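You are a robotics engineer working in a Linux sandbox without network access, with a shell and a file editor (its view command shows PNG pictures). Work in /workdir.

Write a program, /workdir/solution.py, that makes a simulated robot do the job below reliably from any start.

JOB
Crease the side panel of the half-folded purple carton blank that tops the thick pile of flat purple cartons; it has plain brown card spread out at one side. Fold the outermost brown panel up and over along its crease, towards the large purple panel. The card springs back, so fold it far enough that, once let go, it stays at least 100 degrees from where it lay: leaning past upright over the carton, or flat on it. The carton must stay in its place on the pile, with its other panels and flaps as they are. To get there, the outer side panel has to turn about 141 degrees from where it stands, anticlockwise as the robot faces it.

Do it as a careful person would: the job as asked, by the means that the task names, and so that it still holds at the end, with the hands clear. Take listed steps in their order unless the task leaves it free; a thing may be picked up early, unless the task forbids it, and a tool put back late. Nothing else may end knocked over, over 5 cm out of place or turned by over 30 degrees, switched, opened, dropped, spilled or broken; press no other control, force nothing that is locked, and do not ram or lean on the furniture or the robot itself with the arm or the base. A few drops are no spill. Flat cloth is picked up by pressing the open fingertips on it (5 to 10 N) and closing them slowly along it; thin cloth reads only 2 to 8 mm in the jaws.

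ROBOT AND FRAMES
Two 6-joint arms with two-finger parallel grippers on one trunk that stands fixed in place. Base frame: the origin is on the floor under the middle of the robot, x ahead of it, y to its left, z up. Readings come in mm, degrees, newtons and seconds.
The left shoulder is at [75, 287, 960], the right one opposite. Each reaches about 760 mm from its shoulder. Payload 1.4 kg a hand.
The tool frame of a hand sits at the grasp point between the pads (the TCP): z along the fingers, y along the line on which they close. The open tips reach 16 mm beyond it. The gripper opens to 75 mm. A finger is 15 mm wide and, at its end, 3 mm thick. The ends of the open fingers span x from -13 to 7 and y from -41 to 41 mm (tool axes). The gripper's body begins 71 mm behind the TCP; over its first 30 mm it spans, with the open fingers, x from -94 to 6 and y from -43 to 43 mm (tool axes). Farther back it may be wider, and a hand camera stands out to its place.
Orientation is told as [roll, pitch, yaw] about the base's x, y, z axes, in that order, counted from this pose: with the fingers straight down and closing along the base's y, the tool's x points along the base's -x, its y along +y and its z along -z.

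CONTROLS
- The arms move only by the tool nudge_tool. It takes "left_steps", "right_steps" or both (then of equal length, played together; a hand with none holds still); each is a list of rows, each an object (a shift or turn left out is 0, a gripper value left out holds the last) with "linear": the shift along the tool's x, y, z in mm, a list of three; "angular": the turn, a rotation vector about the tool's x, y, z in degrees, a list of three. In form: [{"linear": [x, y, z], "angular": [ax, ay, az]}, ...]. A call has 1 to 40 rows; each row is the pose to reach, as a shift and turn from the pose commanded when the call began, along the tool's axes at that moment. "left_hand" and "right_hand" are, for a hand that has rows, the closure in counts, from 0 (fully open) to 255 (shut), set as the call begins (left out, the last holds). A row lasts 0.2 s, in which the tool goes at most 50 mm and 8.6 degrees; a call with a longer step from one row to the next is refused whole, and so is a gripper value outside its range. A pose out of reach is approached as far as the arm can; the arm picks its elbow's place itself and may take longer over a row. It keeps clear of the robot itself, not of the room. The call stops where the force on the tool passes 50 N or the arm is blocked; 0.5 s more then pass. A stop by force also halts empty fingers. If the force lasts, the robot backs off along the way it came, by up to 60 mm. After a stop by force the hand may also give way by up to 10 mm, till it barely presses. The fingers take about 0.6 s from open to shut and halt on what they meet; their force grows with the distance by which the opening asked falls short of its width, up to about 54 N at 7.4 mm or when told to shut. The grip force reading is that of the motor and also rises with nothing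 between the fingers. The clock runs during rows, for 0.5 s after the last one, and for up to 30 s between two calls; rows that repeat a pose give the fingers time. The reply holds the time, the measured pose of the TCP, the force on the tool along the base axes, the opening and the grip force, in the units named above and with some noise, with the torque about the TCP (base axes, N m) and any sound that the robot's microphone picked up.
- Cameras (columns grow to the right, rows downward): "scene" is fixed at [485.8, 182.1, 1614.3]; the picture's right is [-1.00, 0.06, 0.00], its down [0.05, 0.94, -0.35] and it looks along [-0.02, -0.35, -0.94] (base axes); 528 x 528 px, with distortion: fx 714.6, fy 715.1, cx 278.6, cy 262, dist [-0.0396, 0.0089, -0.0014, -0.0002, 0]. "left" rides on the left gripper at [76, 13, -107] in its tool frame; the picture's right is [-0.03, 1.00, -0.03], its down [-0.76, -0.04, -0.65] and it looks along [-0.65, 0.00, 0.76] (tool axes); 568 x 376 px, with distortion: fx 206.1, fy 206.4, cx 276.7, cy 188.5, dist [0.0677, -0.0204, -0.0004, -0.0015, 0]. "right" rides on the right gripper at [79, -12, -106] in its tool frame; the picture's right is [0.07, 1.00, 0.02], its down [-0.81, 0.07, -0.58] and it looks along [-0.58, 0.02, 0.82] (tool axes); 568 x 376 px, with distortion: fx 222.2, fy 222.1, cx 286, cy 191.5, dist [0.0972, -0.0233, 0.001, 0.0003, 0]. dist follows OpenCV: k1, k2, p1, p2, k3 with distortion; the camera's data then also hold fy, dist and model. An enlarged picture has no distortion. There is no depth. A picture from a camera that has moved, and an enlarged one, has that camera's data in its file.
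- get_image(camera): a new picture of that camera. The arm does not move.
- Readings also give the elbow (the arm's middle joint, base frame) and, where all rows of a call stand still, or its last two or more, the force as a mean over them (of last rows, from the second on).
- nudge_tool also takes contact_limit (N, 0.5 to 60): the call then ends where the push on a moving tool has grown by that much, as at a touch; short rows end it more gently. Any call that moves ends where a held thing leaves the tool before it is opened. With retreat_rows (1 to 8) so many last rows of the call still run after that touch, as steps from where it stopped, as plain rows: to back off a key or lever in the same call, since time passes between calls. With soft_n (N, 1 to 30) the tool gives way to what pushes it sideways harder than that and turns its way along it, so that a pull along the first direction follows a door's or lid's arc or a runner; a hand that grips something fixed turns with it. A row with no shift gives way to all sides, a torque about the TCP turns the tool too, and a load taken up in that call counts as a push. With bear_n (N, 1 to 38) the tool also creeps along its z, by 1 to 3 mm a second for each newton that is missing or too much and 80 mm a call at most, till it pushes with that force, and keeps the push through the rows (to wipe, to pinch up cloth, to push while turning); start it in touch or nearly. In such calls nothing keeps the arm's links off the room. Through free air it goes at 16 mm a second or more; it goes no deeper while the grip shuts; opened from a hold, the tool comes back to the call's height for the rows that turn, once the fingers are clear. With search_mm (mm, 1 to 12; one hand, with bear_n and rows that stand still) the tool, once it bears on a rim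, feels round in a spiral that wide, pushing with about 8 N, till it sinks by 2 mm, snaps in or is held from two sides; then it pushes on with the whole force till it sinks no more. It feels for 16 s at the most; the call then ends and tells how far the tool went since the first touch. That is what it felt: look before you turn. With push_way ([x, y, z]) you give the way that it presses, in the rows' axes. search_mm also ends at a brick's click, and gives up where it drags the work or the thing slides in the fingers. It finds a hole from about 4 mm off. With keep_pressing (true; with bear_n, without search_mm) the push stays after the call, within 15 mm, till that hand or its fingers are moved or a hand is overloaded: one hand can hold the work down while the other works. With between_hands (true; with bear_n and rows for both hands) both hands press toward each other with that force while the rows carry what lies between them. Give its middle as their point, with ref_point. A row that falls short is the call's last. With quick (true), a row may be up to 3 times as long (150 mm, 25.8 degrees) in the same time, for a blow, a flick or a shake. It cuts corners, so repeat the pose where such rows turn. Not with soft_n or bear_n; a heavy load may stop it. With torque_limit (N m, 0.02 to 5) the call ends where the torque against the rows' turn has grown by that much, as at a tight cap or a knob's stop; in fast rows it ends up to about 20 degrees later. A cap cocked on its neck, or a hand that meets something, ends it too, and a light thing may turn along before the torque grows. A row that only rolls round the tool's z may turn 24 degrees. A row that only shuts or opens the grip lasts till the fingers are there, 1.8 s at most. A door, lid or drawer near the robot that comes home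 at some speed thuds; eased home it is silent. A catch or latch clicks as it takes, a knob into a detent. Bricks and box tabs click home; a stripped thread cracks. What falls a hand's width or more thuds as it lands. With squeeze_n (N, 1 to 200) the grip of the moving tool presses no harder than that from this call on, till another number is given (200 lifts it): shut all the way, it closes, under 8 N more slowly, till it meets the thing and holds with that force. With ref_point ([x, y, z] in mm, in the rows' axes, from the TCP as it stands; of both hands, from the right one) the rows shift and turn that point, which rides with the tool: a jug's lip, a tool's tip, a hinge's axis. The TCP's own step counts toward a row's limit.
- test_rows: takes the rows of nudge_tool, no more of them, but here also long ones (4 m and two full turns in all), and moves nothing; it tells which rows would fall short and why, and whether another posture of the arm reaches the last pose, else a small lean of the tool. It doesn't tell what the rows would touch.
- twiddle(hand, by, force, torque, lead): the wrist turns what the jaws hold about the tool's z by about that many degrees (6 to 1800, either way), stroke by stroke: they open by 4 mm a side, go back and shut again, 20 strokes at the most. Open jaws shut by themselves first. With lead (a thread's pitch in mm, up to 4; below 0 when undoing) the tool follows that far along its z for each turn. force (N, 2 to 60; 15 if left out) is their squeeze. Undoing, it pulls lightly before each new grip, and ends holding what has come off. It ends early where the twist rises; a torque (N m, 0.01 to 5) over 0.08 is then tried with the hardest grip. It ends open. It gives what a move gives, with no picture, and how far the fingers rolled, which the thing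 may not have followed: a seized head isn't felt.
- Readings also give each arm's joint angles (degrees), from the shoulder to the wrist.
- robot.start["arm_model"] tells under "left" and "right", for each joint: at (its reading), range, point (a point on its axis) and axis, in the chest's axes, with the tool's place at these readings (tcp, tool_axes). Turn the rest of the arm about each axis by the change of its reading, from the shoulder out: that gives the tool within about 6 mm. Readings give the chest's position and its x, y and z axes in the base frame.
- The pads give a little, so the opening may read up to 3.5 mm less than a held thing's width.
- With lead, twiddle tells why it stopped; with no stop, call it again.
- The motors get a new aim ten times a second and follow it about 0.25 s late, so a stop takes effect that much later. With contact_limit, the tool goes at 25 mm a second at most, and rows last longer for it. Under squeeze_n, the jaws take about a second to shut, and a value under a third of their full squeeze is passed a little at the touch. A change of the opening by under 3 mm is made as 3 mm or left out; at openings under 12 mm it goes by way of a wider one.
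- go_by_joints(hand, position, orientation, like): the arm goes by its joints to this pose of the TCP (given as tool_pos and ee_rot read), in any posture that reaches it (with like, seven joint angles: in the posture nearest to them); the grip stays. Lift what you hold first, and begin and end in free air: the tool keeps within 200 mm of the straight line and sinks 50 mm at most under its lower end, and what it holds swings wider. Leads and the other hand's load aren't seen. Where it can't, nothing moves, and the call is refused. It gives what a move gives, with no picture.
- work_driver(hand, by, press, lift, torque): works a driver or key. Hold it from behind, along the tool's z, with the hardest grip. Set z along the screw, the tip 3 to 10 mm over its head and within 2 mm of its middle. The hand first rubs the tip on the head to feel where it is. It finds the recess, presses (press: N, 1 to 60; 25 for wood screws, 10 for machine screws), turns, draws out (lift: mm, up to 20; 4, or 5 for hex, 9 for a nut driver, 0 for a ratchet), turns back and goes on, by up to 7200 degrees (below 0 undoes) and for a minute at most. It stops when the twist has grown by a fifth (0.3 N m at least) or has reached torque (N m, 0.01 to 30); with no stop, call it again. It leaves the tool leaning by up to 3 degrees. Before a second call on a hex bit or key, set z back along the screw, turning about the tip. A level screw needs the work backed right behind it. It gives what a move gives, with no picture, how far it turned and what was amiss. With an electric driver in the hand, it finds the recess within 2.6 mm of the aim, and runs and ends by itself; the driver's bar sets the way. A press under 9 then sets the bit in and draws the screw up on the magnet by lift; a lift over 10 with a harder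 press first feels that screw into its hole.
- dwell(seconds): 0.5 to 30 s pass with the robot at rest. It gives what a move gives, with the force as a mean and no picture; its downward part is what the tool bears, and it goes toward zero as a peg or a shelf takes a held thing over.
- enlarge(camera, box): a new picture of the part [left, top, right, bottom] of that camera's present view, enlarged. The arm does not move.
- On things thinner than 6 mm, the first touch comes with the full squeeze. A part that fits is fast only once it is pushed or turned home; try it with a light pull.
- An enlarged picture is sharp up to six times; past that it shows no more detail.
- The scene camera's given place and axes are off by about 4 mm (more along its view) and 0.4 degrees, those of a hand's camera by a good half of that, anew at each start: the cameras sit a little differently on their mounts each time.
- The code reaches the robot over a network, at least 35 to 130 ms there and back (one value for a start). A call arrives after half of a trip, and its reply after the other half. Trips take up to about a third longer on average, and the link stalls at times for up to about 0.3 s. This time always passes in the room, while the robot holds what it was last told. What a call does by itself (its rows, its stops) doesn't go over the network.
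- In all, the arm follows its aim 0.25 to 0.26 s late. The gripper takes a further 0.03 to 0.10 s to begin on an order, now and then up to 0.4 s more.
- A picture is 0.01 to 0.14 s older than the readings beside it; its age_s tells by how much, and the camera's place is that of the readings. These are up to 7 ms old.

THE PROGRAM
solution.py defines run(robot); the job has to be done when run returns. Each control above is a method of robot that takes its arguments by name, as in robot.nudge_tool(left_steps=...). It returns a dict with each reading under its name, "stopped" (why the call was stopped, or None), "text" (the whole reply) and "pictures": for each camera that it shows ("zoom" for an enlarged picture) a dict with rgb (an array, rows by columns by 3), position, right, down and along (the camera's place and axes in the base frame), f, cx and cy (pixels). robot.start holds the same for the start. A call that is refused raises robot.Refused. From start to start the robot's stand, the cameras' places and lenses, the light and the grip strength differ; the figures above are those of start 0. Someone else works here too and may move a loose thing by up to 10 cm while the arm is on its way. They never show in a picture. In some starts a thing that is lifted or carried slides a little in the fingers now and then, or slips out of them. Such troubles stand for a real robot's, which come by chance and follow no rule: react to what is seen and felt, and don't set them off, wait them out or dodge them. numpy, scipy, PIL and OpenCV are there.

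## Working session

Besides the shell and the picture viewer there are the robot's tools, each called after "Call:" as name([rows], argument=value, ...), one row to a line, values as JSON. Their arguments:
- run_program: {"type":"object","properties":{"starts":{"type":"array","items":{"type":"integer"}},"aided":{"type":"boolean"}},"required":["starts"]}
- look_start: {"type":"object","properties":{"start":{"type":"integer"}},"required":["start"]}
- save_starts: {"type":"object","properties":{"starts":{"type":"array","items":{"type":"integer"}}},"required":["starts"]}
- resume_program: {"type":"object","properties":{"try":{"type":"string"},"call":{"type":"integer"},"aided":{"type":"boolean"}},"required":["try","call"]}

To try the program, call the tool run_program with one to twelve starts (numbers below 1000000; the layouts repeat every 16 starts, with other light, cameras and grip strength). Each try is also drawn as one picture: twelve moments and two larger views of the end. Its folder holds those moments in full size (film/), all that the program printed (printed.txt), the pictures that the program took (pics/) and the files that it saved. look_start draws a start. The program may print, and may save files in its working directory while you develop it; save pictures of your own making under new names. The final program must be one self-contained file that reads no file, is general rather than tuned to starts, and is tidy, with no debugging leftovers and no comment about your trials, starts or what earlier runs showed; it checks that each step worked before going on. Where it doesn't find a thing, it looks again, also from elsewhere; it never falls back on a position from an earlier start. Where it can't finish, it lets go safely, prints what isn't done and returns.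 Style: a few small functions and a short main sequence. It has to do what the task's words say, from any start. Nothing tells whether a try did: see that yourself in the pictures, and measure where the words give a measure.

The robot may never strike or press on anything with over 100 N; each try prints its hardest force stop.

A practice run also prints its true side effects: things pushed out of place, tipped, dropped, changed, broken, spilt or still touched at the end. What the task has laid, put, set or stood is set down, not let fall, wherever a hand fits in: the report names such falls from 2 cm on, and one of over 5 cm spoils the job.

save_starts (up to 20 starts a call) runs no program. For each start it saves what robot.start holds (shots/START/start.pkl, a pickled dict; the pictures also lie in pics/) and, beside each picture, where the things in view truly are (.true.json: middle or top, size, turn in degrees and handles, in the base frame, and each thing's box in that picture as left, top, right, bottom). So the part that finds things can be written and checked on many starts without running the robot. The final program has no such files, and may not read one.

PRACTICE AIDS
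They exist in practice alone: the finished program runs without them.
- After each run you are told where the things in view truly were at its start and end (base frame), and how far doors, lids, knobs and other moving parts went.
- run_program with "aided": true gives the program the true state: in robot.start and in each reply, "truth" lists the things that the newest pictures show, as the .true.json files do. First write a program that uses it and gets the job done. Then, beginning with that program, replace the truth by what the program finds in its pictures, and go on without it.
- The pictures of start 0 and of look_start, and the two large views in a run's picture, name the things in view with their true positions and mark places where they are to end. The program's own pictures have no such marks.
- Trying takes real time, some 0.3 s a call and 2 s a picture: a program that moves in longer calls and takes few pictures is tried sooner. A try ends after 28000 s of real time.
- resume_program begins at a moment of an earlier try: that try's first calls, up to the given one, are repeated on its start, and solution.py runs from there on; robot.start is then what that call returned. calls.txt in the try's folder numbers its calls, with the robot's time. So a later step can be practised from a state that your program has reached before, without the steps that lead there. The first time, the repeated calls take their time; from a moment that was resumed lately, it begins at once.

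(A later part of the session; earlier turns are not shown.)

Call:
run_program(starts=[308,309,310,311,312,313,314,315])

```text
start 308: the program ran to its end; ended at 75 s after 30 calls; force stops 0; side effects: none; picture: runs/029_start308/film.png
truly, at the start (base frame, mm): outer side panel middle [661.0, -26.0, 791.0], turned to -0.5 degrees (shut 0.0, open 180.0); tuck flap middle [505.0, 230.0, 791.0], turned to -0.0 degrees (shut 0.0, open 90.0); lid panel middle [565.0, 231.0, 792.0], turned to 0.4 degrees (shut 0.0, open -90.0); outer dust flap middle [590.0, -28.0, 791.0], turned to -0.0 degrees (shut 0.0, open 90.0); glue tab middle [659.0, 109.0, 792.0], turned to -0.0 degrees (shut 0.0, open 90.0); carton blank middle [659.0, 138.0, 791.0], turned -89.0 degrees; glued carton middle [628.0, 186.0, 790.0], turned -89.0 degrees; front panel middle [658.0, 232.0, 792.0], turned to 180.0 degrees (shut 180.0, open 0.0); glued carton middle [629.0, 191.0, 787.0], turned -90.0 degrees; glued carton middle [631.0, 187.0, 785.0], turned -89.0 degrees; glue tub middle [686.0, -145.0, 788.0], turned -137.0 degrees; glued carton middle [632.0, 196.0, 783.0], turned -90.0 degrees; glued carton middle [636.0, 189.0, 780.0], turned -88.0 degrees; glued carton middle [633.0, 199.0, 778.0], turned -90.0 degrees; glued carton middle [637.0, 203.0, 773.0], turned -90.0 degrees; glued carton middle [641.0, 192.0, 775.0], turned -88.0 degrees
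truly, at the end (base frame, mm): outer side panel middle [661.0, 45.0, 832.0], turned to 121.4 degrees (shut 0.0, open 180.0); tuck flap middle [506.0, 229.0, 792.0], turned to 0.0 degrees (shut 0.0, open 90.0); lid panel middle [566.0, 231.0, 792.0], turned to 0.1 degrees (shut 0.0, open -90.0); tuck flap middle [678.0, -454.0, 854.0], turned to 0.0 degrees (shut 0.0, open 90.0); front panel middle [659.0, 232.0, 792.0], turned to 180.0 degrees (shut 180.0, open 0.0); rag middle [691.0, -284.0, 754.0], its own corners [[639.0, -268.0, 754.0], [663.0, -344.0, 754.0], [749.0, -302.0, 754.0], [721.0, -240.0, 754.0]], 100% lying open; glued carton middle [630.0, 191.0, 787.0], turned -90.0 degrees; glued carton middle [629.0, 185.0, 790.0], turned -89.0 degrees; glued carton middle [633.0, 196.0, 783.0], turned -90.0 degrees; glued carton middle [632.0, 187.0, 785.0], turned -89.0 degrees; glued carton middle [634.0, 199.0, 778.0], turned -90.0 degrees; lid panel middle [735.0, -473.0, 855.0], turned to 0.5 degrees (shut 0.0, open -90.0); glued carton middle [638.0, 203.0, 773.0], turned -90.0 degrees; glued carton middle [637.0, 189.0, 780.0], turned -88.0 degrees; glued carton middle [643.0, 206.0, 768.0], turned -90.0 degrees; glued carton middle [641.0, 205.0, 766.0], turned -90.0 degrees
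truly, parts that move: outer side panel turns from 0 (shut) to 180 (open) degrees: -0.5 at the start, -0.9 to 180.1 on the way, 121.4 at the end; tuck flap turns from 0 (shut) to 90 (open) degrees: -0 at the start, -0 to -0 on the way, 0 at the end; lid panel turns from 0 (shut) to -90 (open) degrees: 0.4 at the start, 0.1 to 0.4 on the way, 0.1 at the end; outer dust flap turns from 0 (shut) to 90 (open) degrees: -0 at the start, -0 to -0 on the way, -0 at the end; glue tab turns from 0 (shut) to 90 (open) degrees: -0 at the start, -0.2 to -0 on the way, -0.2 at the end; front panel turns from 180 (shut) to 0 (open) degrees: 180 at the start, 180 to 180.1 on the way, 180 at the end; tuck flap turns from 0 (shut) to 90 (open) degrees: -0 at the start, -0 to -0 on the way, -0 at the end; lid panel turns from 0 (shut) to -90 (open) degrees: 0.4 at the start, 0.4 to 0.4 on the way, 0.4 at the end
Folded: the panel stays at 120 degrees.

start 309: the program ran to its end; ended at 74 s after 31 calls; force stops 0; side effects: none; picture: runs/029_start309/film.png
truly, at the start (base frame, mm): outer side panel middle [626.0, 31.0, 804.0], turned to -0.5 degrees (shut 0.0, open 180.0); tuck flap middle [463.0, 282.0, 804.0], turned to -0.0 degrees (shut 0.0, open 90.0); lid panel middle [523.0, 285.0, 805.0], turned to 0.4 degrees (shut 0.0, open -90.0); carton blank middle [619.0, 195.0, 804.0], turned -87.0 degrees; outer dust flap middle [555.0, 27.0, 804.0], turned to -0.0 degrees (shut 0.0, open 90.0); glue tab middle [620.0, 165.0, 805.0], turned to -0.0 degrees (shut 0.0, open 90.0); front panel middle [615.0, 289.0, 805.0], turned to 180.0 degrees (shut 180.0, open 0.0); glued carton middle [587.0, 241.0, 803.0], turned -87.0 degrees; glued carton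 middle [588.0, 247.0, 800.0], turned -88.0 degrees; glued carton middle [590.0, 243.0, 798.0], turned -87.0 degrees; glued carton middle [591.0, 252.0, 795.0], turned -88.0 degrees; glued carton middle [591.0, 255.0, 791.0], turned -88.0 degrees; glued carton middle [595.0, 245.0, 793.0], turned -86.0 degrees; glued carton middle [595.0, 259.0, 786.0], turned -88.0 degrees; glued carton middle [600.0, 248.0, 788.0], turned -86.0 degrees; glued carton middle [599.0, 262.0, 779.0], turned -89.0 degrees
truly, at the end (base frame, mm): outer side panel middle [623.0, 102.0, 845.0], turned to 121.7 degrees (shut 0.0, open 180.0); tuck flap middle [463.0, 282.0, 805.0], turned to 0.0 degrees (shut 0.0, open 90.0); lid panel middle [523.0, 285.0, 805.0], turned to 0.1 degrees (shut 0.0, open -90.0); front panel middle [615.0, 288.0, 805.0], turned to 180.0 degrees (shut 180.0, open 0.0); tuck flap middle [660.0, -372.0, 867.0], turned to 0.0 degrees (shut 0.0, open 90.0); tuck flap middle [661.0, -370.0, 866.0], turned to 0.0 degrees (shut 0.0, open 90.0); glued carton middle [587.0, 241.0, 803.0], turned -87.0 degrees; glued carton middle [588.0, 247.0, 800.0], turned -88.0 degrees; glued carton middle [590.0, 252.0, 795.0], turned -88.0 degrees; glued carton middle [590.0, 243.0, 798.0], turned -87.0 degrees; glued carton middle [595.0, 245.0, 793.0], turned -87.0 degrees; outer dust flap middle [551.0, 99.0, 846.0], turned to -0.0 degrees (shut 0.0, open 90.0); glued carton middle [600.0, 248.0, 788.0], turned -86.0 degrees; carton blank middle [619.0, 194.0, 804.0], turned -88.0 degrees; glued carton middle [605.0, 252.0, 784.0], turned -85.0 degrees; glued carton middle [608.0, 256.0, 776.0], turned -86.0 degrees
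truly, parts that move: outer side panel turns from 0 (shut) to 180 (open) degrees: -0.5 at the start, -0.9 to 180.1 on the way, 121.7 at the end; tuck flap turns from 0 (shut) to 90 (open) degrees: -0 at the start, -0 to -0 on the way, 0 at the end; lid panel turns from 0 (shut) to -90 (open) degrees: 0.4 at the start, 0.1 to 0.4 on the way, 0.1 at the end; outer dust flap turns from 0 (shut) to 90 (open) degrees: -0 at the start, -0 to -0 on the way, -0 at the end; glue tab turns from 0 (shut) to 90 (open) degrees: -0 at the start, -0.2 to -0 on the way, -0.2 at the end; front panel turns from 180 (shut) to 0 (open) degrees: 180 at the start, 180 to 180 on the way, 180 at the end; tuck flap turns from 0 (shut) to 90 (open) degrees: -0 at the start, -0 to -0 on the way, -0 at the end; tuck flap turns from 0 (shut) to 90 (open) degrees: 0 at the start, 0 to 0 on the way, 0 at the end
Folded: the panel stays at 120 degrees.

start 310: the program ran to its end; ended at 75 s after 31 calls; force stops 0; side effects: none; picture: runs/029_start310/film.png
truly, at the start (base frame, mm): outer side panel middle [635.0, -97.0, 798.0], turned to -0.5 degrees (shut 0.0, open 180.0); outer dust flap middle [564.0, -87.0, 798.0], turned to -0.0 degrees (shut 0.0, open 90.0); tuck flap middle [524.0, 181.0, 798.0], turned to -0.0 degrees (shut 0.0, open 90.0); lid panel middle [583.0, 172.0, 799.0], turned to 0.4 degrees (shut 0.0, open -90.0); glue tab middle [656.0, 36.0, 799.0], turned to -0.0 degrees (shut 0.0, open 90.0); glue tub middle [695.0, -193.0, 795.0], turned -130.0 degrees; outer bottom flap middle [702.0, -102.0, 798.0], turned to -0.0 degrees (shut 0.0, open 90.0); carton blank middle [660.0, 65.0, 798.0], turned -99.0 degrees; rag middle [622.0, -356.0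, 760.0], its own corners [[574.0, -332.0, 760.0], [584.0, -411.0, 760.0], [677.0, -384.0, 760.0], [659.0, -319.0, 760.0]], 100% lying open
truly, at the end (base frame, mm): outer side panel middle [645.0, -27.0, 839.0], turned to 121.6 degrees (shut 0.0, open 180.0); tuck flap middle [523.0, 181.0, 799.0], turned to 0.0 degrees (shut 0.0, open 90.0); tuck flap middle [594.0, -521.0, 861.0], turned to 0.0 degrees (shut 0.0, open 90.0); tuck flap middle [595.0, -520.0, 860.0], turned to 0.0 degrees (shut 0.0, open 90.0); rag middle [622.0, -356.0, 760.0], its own corners [[574.0, -332.0, 760.0], [584.0, -411.0, 760.0], [677.0, -384.0, 760.0], [659.0, -319.0, 760.0]], 100% lying open; lid panel middle [582.0, 173.0, 799.0], turned to 0.1 degrees (shut 0.0, open -90.0); lid panel middle [650.0, -542.0, 861.0], turned to 0.5 degrees (shut 0.0, open -90.0); rag middle [658.0, -372.0, 764.0], its own corners [[615.0, -323.0, 761.0], [588.0, -410.0, 761.0], [740.0, -420.0, 760.0], [730.0, -318.0, 777.0]], 100% lying open; outer dust flap middle [575.0, -15.0, 840.0], turned to -0.0 degrees (shut 0.0, open 90.0); glue tub middle [695.0, -193.0, 795.0], turned -130.0 degrees; front panel middle [674.0, 158.0, 799.0], turned to 180.0 degrees (shut 180.0, open 0.0); coin middle [726.0, -271.0, 764.0], turned 56.0 degrees
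truly, parts that move: outer side panel turns from 0 (shut) to 180 (open) degrees: -0.5 at the start, -1 to 180.1 on the way, 121.6 at the end; outer dust flap turns from 0 (shut) to 90 (open) degrees: -0 at the start, -0 to -0 on the way, -0 at the end; tuck flap turns from 0 (shut) to 90 (open) degrees: -0 at the start, -0 to -0 on the way, 0 at the end; lid panel turns from 0 (shut) to -90 (open) degrees: 0.4 at the start, 0.1 to 0.4 on the way, 0.1 at the end; glue tab turns from 0 (shut) to 90 (open) degrees: -0 at the start, -0.2 to -0 on the way, -0.2 at the end; outer bottom flap turns from 0 (shut) to 90 (open) degrees: -0 at the start, -0 to -0 on the way, -0 at the end; front panel turns from 180 (shut) to 0 (open) degrees: 180 at the start, 180 to 180.1 on the way, 180 at the end; tuck flap turns from 0 (shut) to 90 (open) degrees: 0 at the start, 0 to 0 on the way, 0 at the end
Folded: the panel stays at 120 degrees.

start 311: the program ran to its end; ended at 76 s after 30 calls; force stops 0; side effects: none; picture: runs/029_start311/film.png
truly, at the start (base frame, mm): outer side panel middle [645.0, -20.0, 789.0], turned to -0.5 degrees (shut 0.0, open 180.0); tuck flap middle [515.0, 249.0, 789.0], turned to -0.0 degrees (shut 0.0, open 90.0); lid panel middle [574.0, 245.0, 789.0], turned to 0.4 degrees (shut 0.0, open -90.0); outer dust flap middle [574.0, -15.0, 789.0], turned to -0.0 degrees (shut 0.0, open 90.0); glue tab middle [656.0, 114.0, 790.0], turned to -0.0 degrees (shut 0.0, open 90.0); carton blank middle [659.0, 143.0, 789.0], turned -95.0 degrees; glued carton middle [633.0, 193.0, 787.0], turned -94.0 degrees; glued carton middle [634.0, 199.0, 785.0], turned -95.0 degrees; front panel middle [666.0, 237.0, 790.0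], turned to 180.0 degrees (shut 180.0, open 0.0); glued carton middle [636.0, 195.0, 783.0], turned -94.0 degrees; tuck flap middle [622.0, -383.0, 852.0], turned to 0.0 degrees (shut 0.0, open 90.0); glued carton middle [638.0, 204.0, 780.0], turned -95.0 degrees; tuck flap middle [624.0, -382.0, 851.0], turned to 0.0 degrees (shut 0.0, open 90.0); glued carton middle [641.0, 196.0, 778.0], turned -94.0 degrees; glued carton middle [639.0, 206.0, 776.0], turned -95.0 degrees; glued carton middle [643.0, 210.0, 771.0], turned -95.0 degrees
truly, at the end (base frame, mm): outer side panel middle [651.0, 51.0, 830.0], turned to 121.5 degrees (shut 0.0, open 180.0); tuck flap middle [514.0, 250.0, 789.0], turned to 0.0 degrees (shut 0.0, open 90.0); tuck flap middle [622.0, -383.0, 852.0], turned to 0.0 degrees (shut 0.0, open 90.0); tuck flap middle [624.0, -382.0, 851.0], turned to 0.0 degrees (shut 0.0, open 90.0); lid panel middle [574.0, 245.0, 790.0], turned to 0.1 degrees (shut 0.0, open -90.0); lid panel middle [674.0, -412.0, 852.0], turned to 0.5 degrees (shut 0.0, open -90.0); outer dust flap middle [611.0, -565.0, 854.0], turned to 0.0 degrees (shut 0.0, open 90.0); rag middle [650.0, -280.0, 751.0], its own corners [[600.0, -259.0, 751.0], [617.0, -337.0, 751.0], [707.0, -303.0, 751.0], [685.0, -240.0, 751.0]], 100% lying open; front panel middle [666.0, 238.0, 790.0], turned to 180.0 degrees (shut 180.0, open 0.0); rag middle [687.0, -293.0, 754.0], its own corners [[642.0, -247.0, 752.0], [620.0, -334.0, 752.0], [772.0, -337.0, 751.0], [756.0, -235.0, 766.0]], 100% lying open; glued carton middle [632.0, 194.0, 788.0], turned -94.0 degrees; glued carton middle [634.0, 199.0, 785.0], turned -95.0 degrees; outer dust flap middle [579.0, 57.0, 831.0], turned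 to -0.0 degrees (shut 0.0, open 90.0); glued carton middle [637.0, 204.0, 780.0], turned -95.0 degrees; glued carton middle [635.0, 195.0, 783.0], turned -94.0 degrees; glued carton middle [638.0, 207.0, 776.0], turned -95.0 degrees
truly, parts that move: outer side panel turns from 0 (shut) to 180 (open) degrees: -0.5 at the start, -0.9 to 180.1 on the way, 121.5 at the end; tuck flap turns from 0 (shut) to 90 (open) degrees: -0 at the start, -0 to -0 on the way, -0 at the end; lid panel turns from 0 (shut) to -90 (open) degrees: 0.4 at the start, 0 to 0.4 on the way, 0.1 at the end; outer dust flap turns from 0 (shut) to 90 (open) degrees: -0 at the start, -0 to -0 on the way, -0 at the end; glue tab turns from 0 (shut) to 90 (open) degrees: -0 at the start, -0.3 to -0 on the way, -0.3 at the end; front panel turns from 180 (shut) to 0 (open) degrees: 180 at the start, 180 to 180.1 on the way, 180 at the end; tuck flap turns from 0 (shut) to 90 (open) degrees: 0 at the start, 0 to 0 on the way, 0 at the end; tuck flap turns from 0 (shut) to 90 (open) degrees: 0 at the start, 0 to 0 on the way, 0 at the end
Folded: the panel stays at 121 degrees.

start 312: the program ran to its end; ended at 69 s after 28 calls; force stops 0; side effects: none; picture: runs/029_start312/film.png
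truly, at the start (base frame, mm): outer side panel middle [607.0, 1.0, 799.0], turned to -0.5 degrees (shut 0.0, open 180.0); tuck flap middle [463.0, 264.0, 800.0], turned to -0.0 degrees (shut 0.0, open 90.0); outer dust flap middle [535.0, 2.0, 799.0], turned to -0.0 degrees (shut 0.0, open 90.0); lid panel middle [523.0, 262.0, 800.0], turned to 0.4 degrees (shut 0.0, open -90.0); glue tab middle [611.0, 135.0, 800.0], turned to -0.0 degrees (shut 0.0, open 90.0); carton blank middle [612.0, 165.0, 800.0], turned -92.0 degrees; glued carton middle [584.0, 213.0, 798.0], turned -92.0 degrees; glued carton middle [585.0, 219.0, 796.0], turned -93.0 degrees; front panel middle [615.0, 259.0, 800.0], turned to 180.0 degrees (shut 180.0, open 0.0); glued carton middle [587.0, 215.0, 793.0], turned -91.0 degrees; tuck flap middle [556.0, -429.0, 861.0], turned to 0.0 degrees (shut 0.0, open 90.0); tuck flap middle [555.0, -431.0, 862.0], turned to 0.0 degrees (shut 0.0, open 90.0); glued carton middle [588.0, 224.0, 791.0], turned -93.0 degrees; rag middle [623.0, -258.0, 762.0], its own corners [[573.0, -240.0, 762.0], [592.0, -317.0, 762.0], [681.0, -279.0, 762.0], [656.0, -216.0, 762.0]], 100% lying open; glued carton middle [592.0, 217.0, 789.0], turned -91.0 degrees; glued carton middle [589.0, 227.0, 786.0], turned -92.0 degrees
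truly, at the end (base frame, mm): outer side panel middle [609.0, 72.0, 841.0], turned to 121.6 degrees (shut 0.0, open 180.0); tuck flap middle [463.0, 264.0, 801.0], turned to 0.0 degrees (shut 0.0, open 90.0); tuck flap middle [555.0, -431.0, 862.0], turned to 0.0 degrees (shut 0.0, open 90.0); tuck flap middle [556.0, -429.0, 861.0], turned to 0.0 degrees (shut 0.0, open 90.0); lid panel middle [522.0, 262.0, 800.0], turned to 0.1 degrees (shut 0.0, open -90.0); lid panel middle [614.0, -439.0, 863.0], turned to 0.5 degrees (shut 0.0, open -90.0); lid panel middle [615.0, -437.0, 861.0], turned to 0.2 degrees (shut 0.0, open -90.0); front panel middle [615.0, 259.0, 800.0], turned to 180.0 degrees (shut 180.0, open 0.0); glued carton middle [583.0, 214.0, 798.0], turned -92.0 degrees; glued carton middle [585.0, 219.0, 796.0], turned -93.0 degrees; rag middle [623.0, -258.0, 762.0], its own corners [[573.0, -240.0, 762.0], [592.0, -317.0, 762.0], [681.0, -279.0, 762.0], [656.0, -216.0, 762.0]], 100% lying open; glued carton middle [588.0, 224.0, 791.0], turned -93.0 degrees; glued carton middle [587.0, 215.0, 793.0], turned -91.0 degrees; glued carton middle [589.0, 227.0, 786.0], turned -92.0 degrees; glued carton middle [592.0, 217.0, 789.0], turned -91.0 degrees; glued carton middle [593.0, 231.0, 781.0], turned -93.0 degrees
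truly, parts that move: outer side panel turns from 0 (shut) to 180 (open) degrees: -0.5 at the start, -0.9 to 180.1 on the way, 121.6 at the end; tuck flap turns from 0 (shut) to 90 (open) degrees: -0 at the start, -0 to -0 on the way, -0 at the end; outer dust flap turns from 0 (shut) to 90 (open) degrees: -0 at the start, -0 to -0 on the way, -0 at the end; lid panel turns from 0 (shut) to -90 (open) degrees: 0.4 at the start, 0.1 to 0.4 on the way, 0.1 at the end; glue tab turns from 0 (shut) to 90 (open) degrees: -0 at the start, -0.2 to -0 on the way, -0.2 at the end; front panel turns from 180 (shut) to 0 (open) degrees: 180 at the start, 180 to 180.1 on the way, 180 at the end; tuck flap turns from 0 (shut) to 90 (open) degrees: 0 at the start, 0 to 0 on the way, 0 at the end; tuck flap turns from 0 (shut) to 90 (open) degrees: 0 at the start, 0 to 0 on the way, 0 at the end
Folded: the panel stays at 119 degrees.

start 313: the program ran to its end; ended at 68 s after 28 calls; force stops 0; side effects: none; picture: runs/029_start313/film.png
truly, at the start (base frame, mm): outer side panel middle [613.0, -40.0, 804.0], turned to -0.5 degrees (shut 0.0, open 180.0); tuck flap middle [463.0, 219.0, 805.0], turned to -0.0 degrees (shut 0.0, open 90.0); lid panel middle [522.0, 219.0, 805.0], turned to 0.4 degrees (shut 0.0, open -90.0); outer dust flap middle [541.0, -40.0, 804.0], turned to -0.0 degrees (shut 0.0, open 90.0); carton blank middle [614.0, 124.0, 805.0], turned -90.0 degrees; glue tab middle [614.0, 95.0, 805.0], turned to -0.0 degrees (shut 0.0, open 90.0); glued carton middle [585.0, 172.0, 803.0], turned -90.0 degrees; front panel middle [615.0, 218.0, 806.0], turned to 180.0 degrees (shut 180.0, open 0.0); glued carton middle [585.0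, 178.0, 801.0], turned -91.0 degrees; glued carton middle [588.0, 174.0, 798.0], turned -90.0 degrees; glued carton middle [589.0, 183.0, 796.0], turned -91.0 degrees; glued carton middle [593.0, 176.0, 794.0], turned -89.0 degrees; glued carton middle [590.0, 186.0, 791.0], turned -91.0 degrees; glued carton middle [594.0, 190.0, 787.0], turned -91.0 degrees; glued carton middle [598.0, 178.0, 789.0], turned -89.0 degrees; tuck flap middle [627.0, -445.0, 868.0], turned to 0.0 degrees (shut 0.0, open 90.0)
truly, at the end (base frame, mm): outer side panel middle [614.0, 31.0, 846.0], turned to 121.5 degrees (shut 0.0, open 180.0); tuck flap middle [463.0, 219.0, 805.0], turned to 0.0 degrees (shut 0.0, open 90.0); tuck flap middle [627.0, -445.0, 868.0], turned to 0.0 degrees (shut 0.0, open 90.0); tuck flap middle [628.0, -443.0, 867.0], turned to 0.0 degrees (shut 0.0, open 90.0); lid panel middle [523.0, 219.0, 805.0], turned to 0.1 degrees (shut 0.0, open -90.0); lid panel middle [686.0, -435.0, 868.0], turned to 0.5 degrees (shut 0.0, open -90.0); rag middle [637.0, -298.0, 767.0], its own corners [[586.0, -281.0, 767.0], [609.0, -358.0, 767.0], [696.0, -317.0, 767.0], [669.0, -256.0, 767.0]], 100% lying open; front panel middle [615.0, 218.0, 805.0], turned to 180.0 degrees (shut 180.0, open 0.0); rag middle [676.0, -309.0, 770.0], its own corners [[625.0, -268.0, 768.0], [613.0, -358.0, 767.0], [765.0, -343.0, 767.0], [737.0, -244.0, 785.0]], 100% lying open; glue tub middle [653.0, -157.0, 802.0], turned -97.0 degrees; glued carton middle [586.0, 178.0, 801.0], turned -91.0 degrees; glued carton middle [585.0, 172.0, 803.0], turned -90.0 degrees; glued carton middle [589.0, 183.0, 796.0], turned -91.0 degrees; glued carton middle [590.0, 186.0, 791.0], turned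 -91.0 degrees; glued carton middle [588.0, 174.0, 798.0], turned -90.0 degrees; glued carton middle [594.0, 190.0, 787.0], turned -91.0 degrees
truly, parts that move: outer side panel turns from 0 (shut) to 180 (open) degrees: -0.5 at the start, -0.9 to 180.1 on the way, 121.5 at the end; tuck flap turns from 0 (shut) to 90 (open) degrees: -0 at the start, -0 to -0 on the way, 0 at the end; lid panel turns from 0 (shut) to -90 (open) degrees: 0.4 at the start, 0.1 to 0.4 on the way, 0.1 at the end; outer dust flap turns from 0 (shut) to 90 (open) degrees: -0 at the start, -0 to -0 on the way, -0 at the end; glue tab turns from 0 (shut) to 90 (open) degrees: -0 at the start, -0.2 to -0 on the way, -0.2 at the end; front panel turns from 180 (shut) to 0 (open) degrees: 180 at the start, 180 to 180 on the way, 180 at the end; tuck flap turns from 0 (shut) to 90 (open) degrees: 0 at the start, 0 to 0 on the way, 0 at the end; tuck flap turns from 0 (shut) to 90 (open) degrees: 0 at the start, 0 to 0 on the way, 0 at the end
Folded: the panel stays at 121 degrees.

start 314: the program ran to its end; ended at 70 s after 29 calls; force stops 0; side effects: none; picture: runs/029_start314/film.png
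truly, at the start (base frame, mm): outer side panel middle [650.0, -12.0, 805.0], turned to -0.5 degrees (shut 0.0, open 180.0); tuck flap middle [506.0, 251.0, 806.0], turned to -0.0 degrees (shut 0.0, open 90.0); lid panel middle [565.0, 249.0, 806.0], turned to 0.4 degrees (shut 0.0, open -90.0); outer dust flap middle [578.0, -11.0, 805.0], turned to -0.0 degrees (shut 0.0, open 90.0); glue tab middle [654.0, 122.0, 806.0], turned to -0.0 degrees (shut 0.0, open 90.0); carton blank middle [655.0, 152.0, 806.0], turned -92.0 degrees; glued carton middle [626.0, 201.0, 804.0], turned -92.0 degrees; front panel middle [658.0, 246.0, 806.0], turned to 180.0 degrees (shut 180.0, open 0.0); glued carton middle [628.0, 206.0, 802.0], turned -92.0 degrees; glued carton middle [629.0, 202.0, 799.0], turned -91.0 degrees; glue tub middle [685.0, -146.0, 803.0], turned -50.0 degrees; glued carton middle [631.0, 211.0, 797.0], turned -93.0 degrees; glued carton middle [635.0, 204.0, 795.0], turned -91.0 degrees; glued carton middle [632.0, 214.0, 792.0], turned -92.0 degrees; glued carton middle [636.0, 218.0, 787.0], turned -93.0 degrees; glued carton middle [640.0, 206.0, 790.0], turned -90.0 degrees
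truly, at the end (base frame, mm): outer side panel middle [653.0, 57.0, 846.0], turned to 121.5 degrees (shut 0.0, open 180.0); tuck flap middle [506.0, 249.0, 807.0], turned to 0.0 degrees (shut 0.0, open 90.0); tuck flap middle [646.0, -382.0, 868.0], turned to 0.0 degrees (shut 0.0, open 90.0); lid panel middle [566.0, 248.0, 806.0], turned to 0.1 degrees (shut 0.0, open -90.0); lid panel middle [697.0, -413.0, 869.0], turned to 0.5 degrees (shut 0.0, open -90.0); outer dust flap middle [628.0, -563.0, 870.0], turned to 0.0 degrees (shut 0.0, open 90.0); outer dust flap middle [630.0, -562.0, 868.0], turned to 0.0 degrees (shut 0.0, open 90.0); front panel middle [658.0, 244.0, 806.0], turned to 180.0 degrees (shut 180.0, open 0.0); rag middle [667.0, -271.0, 768.0], its own corners [[617.0, -253.0, 768.0], [637.0, -330.0, 768.0], [725.0, -292.0, 768.0], [700.0, -229.0, 768.0]], 100% lying open; glued carton middle [628.0, 205.0, 802.0], turned -92.0 degrees; glued carton middle [627.0, 199.0, 804.0], turned -92.0 degrees; glued carton middle [631.0, 211.0, 797.0], turned -93.0 degrees; glued carton middle [630.0, 202.0, 799.0], turned -91.0 degrees; glued carton middle [632.0, 214.0, 792.0], turned -92.0 degrees; glued carton middle [636.0, 218.0, 787.0], turned -93.0 degrees; rag middle [705.0, -282.0, 771.0], its own corners [[658.0, -238.0, 769.0], [640.0, -327.0, 769.0], [792.0, -321.0, 768.0], [771.0, -220.0, 783.0]], 100% lying open
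truly, parts that move: outer side panel turns from 0 (shut) to 180 (open) degrees: -0.5 at the start, -0.9 to 180.1 on the way, 121.5 at the end; tuck flap turns from 0 (shut) to 90 (open) degrees: -0 at the start, -0 to -0 on the way, 0 at the end; lid panel turns from 0 (shut) to -90 (open) degrees: 0.4 at the start, 0.1 to 0.4 on the way, 0.1 at the end; outer dust flap turns from 0 (shut) to 90 (open) degrees: -0 at the start, -0 to -0 on the way, -0 at the end; glue tab turns from 0 (shut) to 90 (open) degrees: -0 at the start, -0.2 to -0 on the way, -0.2 at the end; front panel turns from 180 (shut) to 0 (open) degrees: 180 at the start, 180 to 180.1 on the way, 180 at the end; tuck flap turns from 0 (shut) to 90 (open) degrees: -0 at the start, -0 to -0 on the way, -0 at the end; tuck flap turns from 0 (shut) to 90 (open) degrees: 0 at the start, 0 to 0 on the way, 0 at the end
Folded: the panel stays at 120 degrees.

start 315: the program ran to its end; ended at 76 s after 31 calls; force stops 0; side effects: none; picture: runs/029_start315/film.png
truly, at the start (base frame, mm): outer side panel middle [682.0, -85.0, 797.0], turned to -0.5 degrees (shut 0.0, open 180.0); tuck flap middle [544.0, 181.0, 798.0], turned to -0.0 degrees (shut 0.0, open 90.0); lid panel middle [604.0, 178.0, 798.0], turned to 0.4 degrees (shut 0.0, open -90.0); outer dust flap middle [610.0, -82.0, 797.0], turned to -0.0 degrees (shut 0.0, open 90.0); glue tub middle [701.0, -215.0, 795.0], turned -120.0 degrees; carton blank middle [691.0, 79.0, 798.0], turned -93.0 degrees; front panel middle [696.0, 172.0, 799.0], turned to 180.0 degrees (shut 180.0, open 0.0); glue tab middle [689.0, 49.0, 798.0], turned to -0.0 degrees (shut 0.0, open 90.0); glued carton middle [664.0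, 128.0, 796.0], turned -93.0 degrees; glued carton middle [665.0, 134.0, 794.0], turned -94.0 degrees; glued carton middle [667.0, 130.0, 791.0], turned -93.0 degrees; glued carton middle [668.0, 138.0, 789.0], turned -94.0 degrees; tuck flap middle [634.0, -506.0, 860.0], turned to 0.0 degrees (shut 0.0, open 90.0); glued carton middle [669.0, 141.0, 784.0], turned -94.0 degrees; glued carton middle [672.0, 131.0, 787.0], turned -92.0 degrees; rag middle [692.0, -345.0, 760.0], its own corners [[642.0, -325.0, 760.0], [660.0, -403.0, 760.0], [750.0, -367.0, 760.0], [726.0, -303.0, 760.0]], 100% lying open
truly, at the end (base frame, mm): outer side panel middle [685.0, -13.0, 839.0], turned to 121.5 degrees (shut 0.0, open 180.0); tuck flap middle [542.0, 181.0, 798.0], turned to 0.0 degrees (shut 0.0, open 90.0); tuck flap middle [634.0, -506.0, 860.0], turned to 0.0 degrees (shut 0.0, open 90.0); tuck flap middle [635.0, -504.0, 859.0], turned to 0.0 degrees (shut 0.0, open 90.0); lid panel middle [602.0, 178.0, 798.0], turned to 0.1 degrees (shut 0.0, open -90.0); lid panel middle [693.0, -499.0, 861.0], turned to 0.5 degrees (shut 0.0, open -90.0); lid panel middle [694.0, -497.0, 860.0], turned to 0.2 degrees (shut 0.0, open -90.0); rag middle [692.0, -345.0, 760.0], its own corners [[642.0, -325.0, 760.0], [660.0, -403.0, 760.0], [750.0, -367.0, 760.0], [726.0, -303.0, 760.0]], 100% lying open; glue tub middle [701.0, -215.0, 795.0], turned -120.0 degrees; rag middle [730.0, -356.0, 763.0], its own corners [[684.0, -311.0, 761.0], [663.0, -400.0, 761.0], [816.0, -398.0, 760.0], [797.0, -296.0, 775.0]], 100% lying open; outer dust flap middle [613.0, -9.0, 839.0], turned to -0.0 degrees (shut 0.0, open 90.0); front panel middle [694.0, 173.0, 798.0], turned to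 180.0 degrees (shut 180.0, open 0.0)
truly, parts that move: outer side panel turns from 0 (shut) to 180 (open) degrees: -0.5 at the start, -0.9 to 180.1 on the way, 121.5 at the end; tuck flap turns from 0 (shut) to 90 (open) degrees: -0 at the start, -0 to -0 on the way, -0 at the end; lid panel turns from 0 (shut) to -90 (open) degrees: 0.4 at the start, 0.1 to 0.4 on the way, 0.1 at the end; outer dust flap turns from 0 (shut) to 90 (open) degrees: -0 at the start, -0 to -0 on the way, -0 at the end; front panel turns from 180 (shut) to 0 (open) degrees: 180 at the start, 180 to 180.1 on the way, 180 at the end; glue tab turns from 0 (shut) to 90 (open) degrees: -0 at the start, -0.2 to -0 on the way, -0.2 at the end; tuck flap turns from 0 (shut) to 90 (open) degrees: 0 at the start, 0 to 0 on the way, 0 at the end; lid panel turns from 0 (shut) to -90 (open) degrees: 0.4 at the start, 0.4 to 0.4 on the way, 0.4 at the end
Folded: the panel stays at 120 degrees.
```

View /workdir/runs/028_start301/film.png

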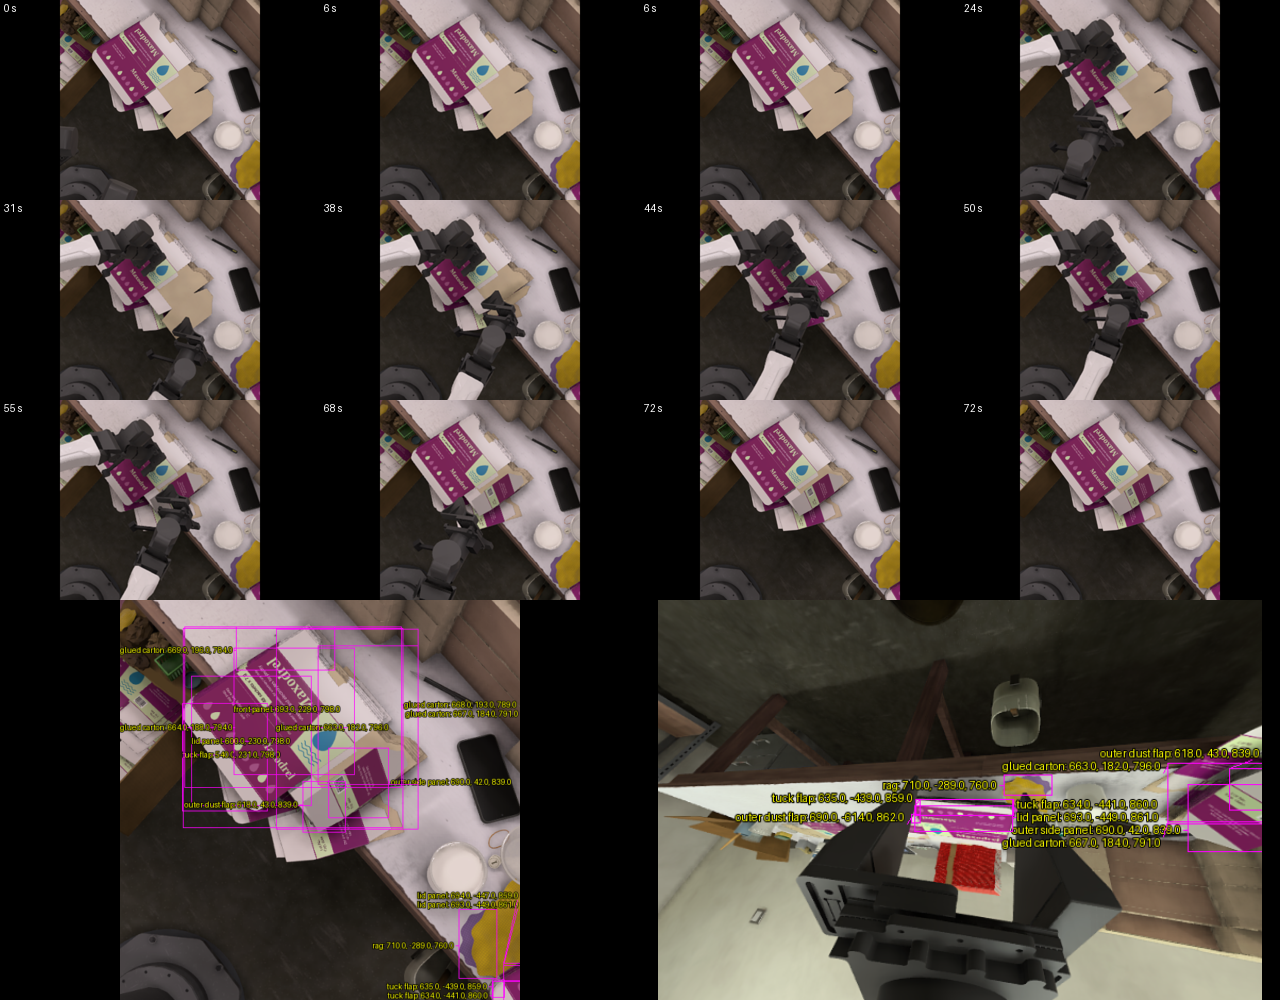

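View /workdir/runs/029_start310/film.png

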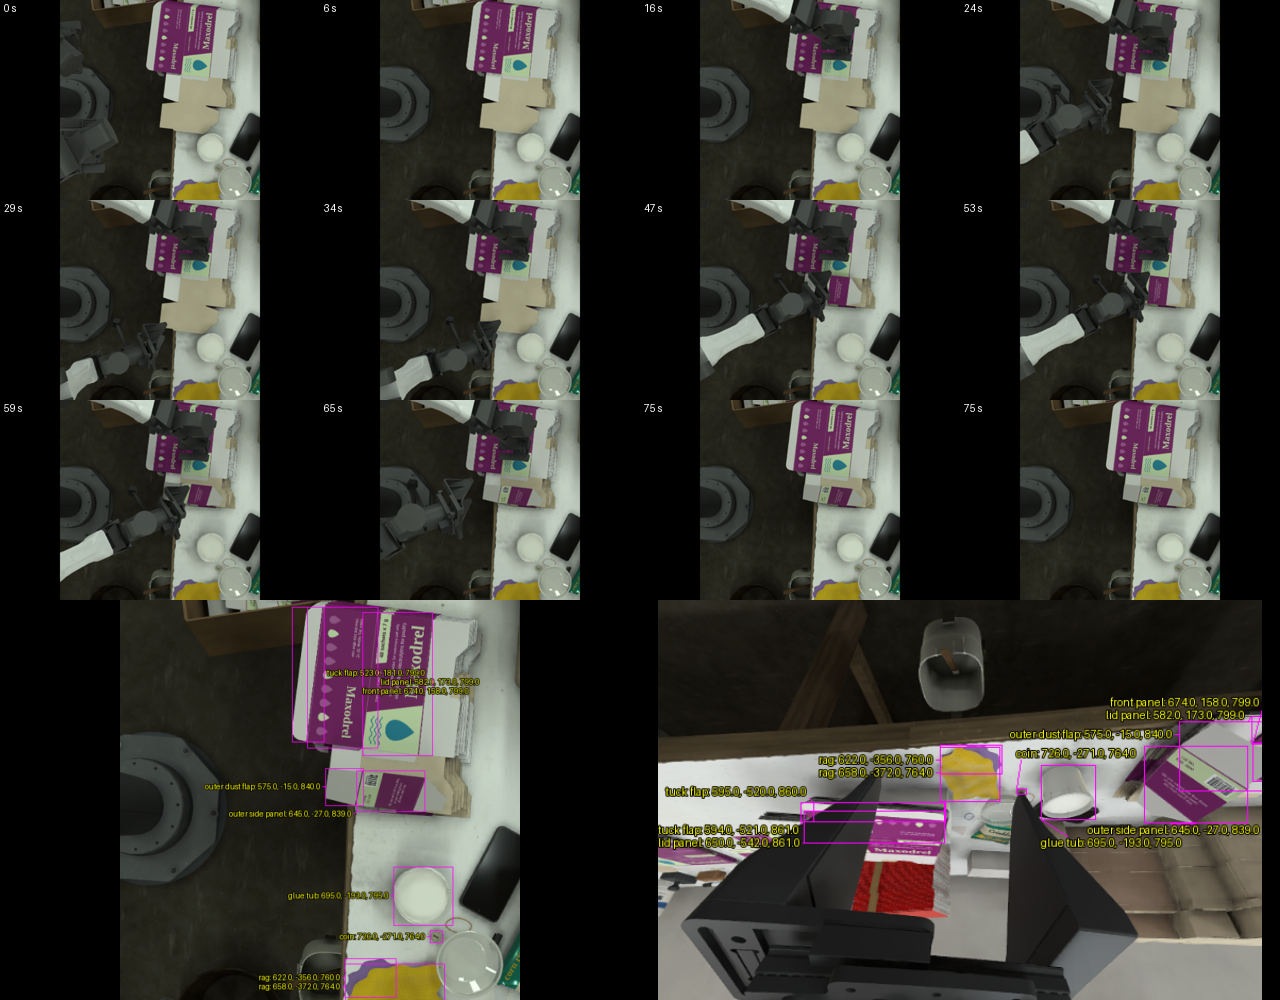

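```bash
cd /workdir && cmp dev/main.py solution.py && echo same && cat runs/028_start30*/printed.txt runs/029_start3*/printed.txt | sort | uniq -c
```

```text
same
      2 Folded: the panel stays at 119 degrees.
     12 Folded: the panel stays at 120 degrees.
      2 Folded: the panel stays at 121 degrees.
```

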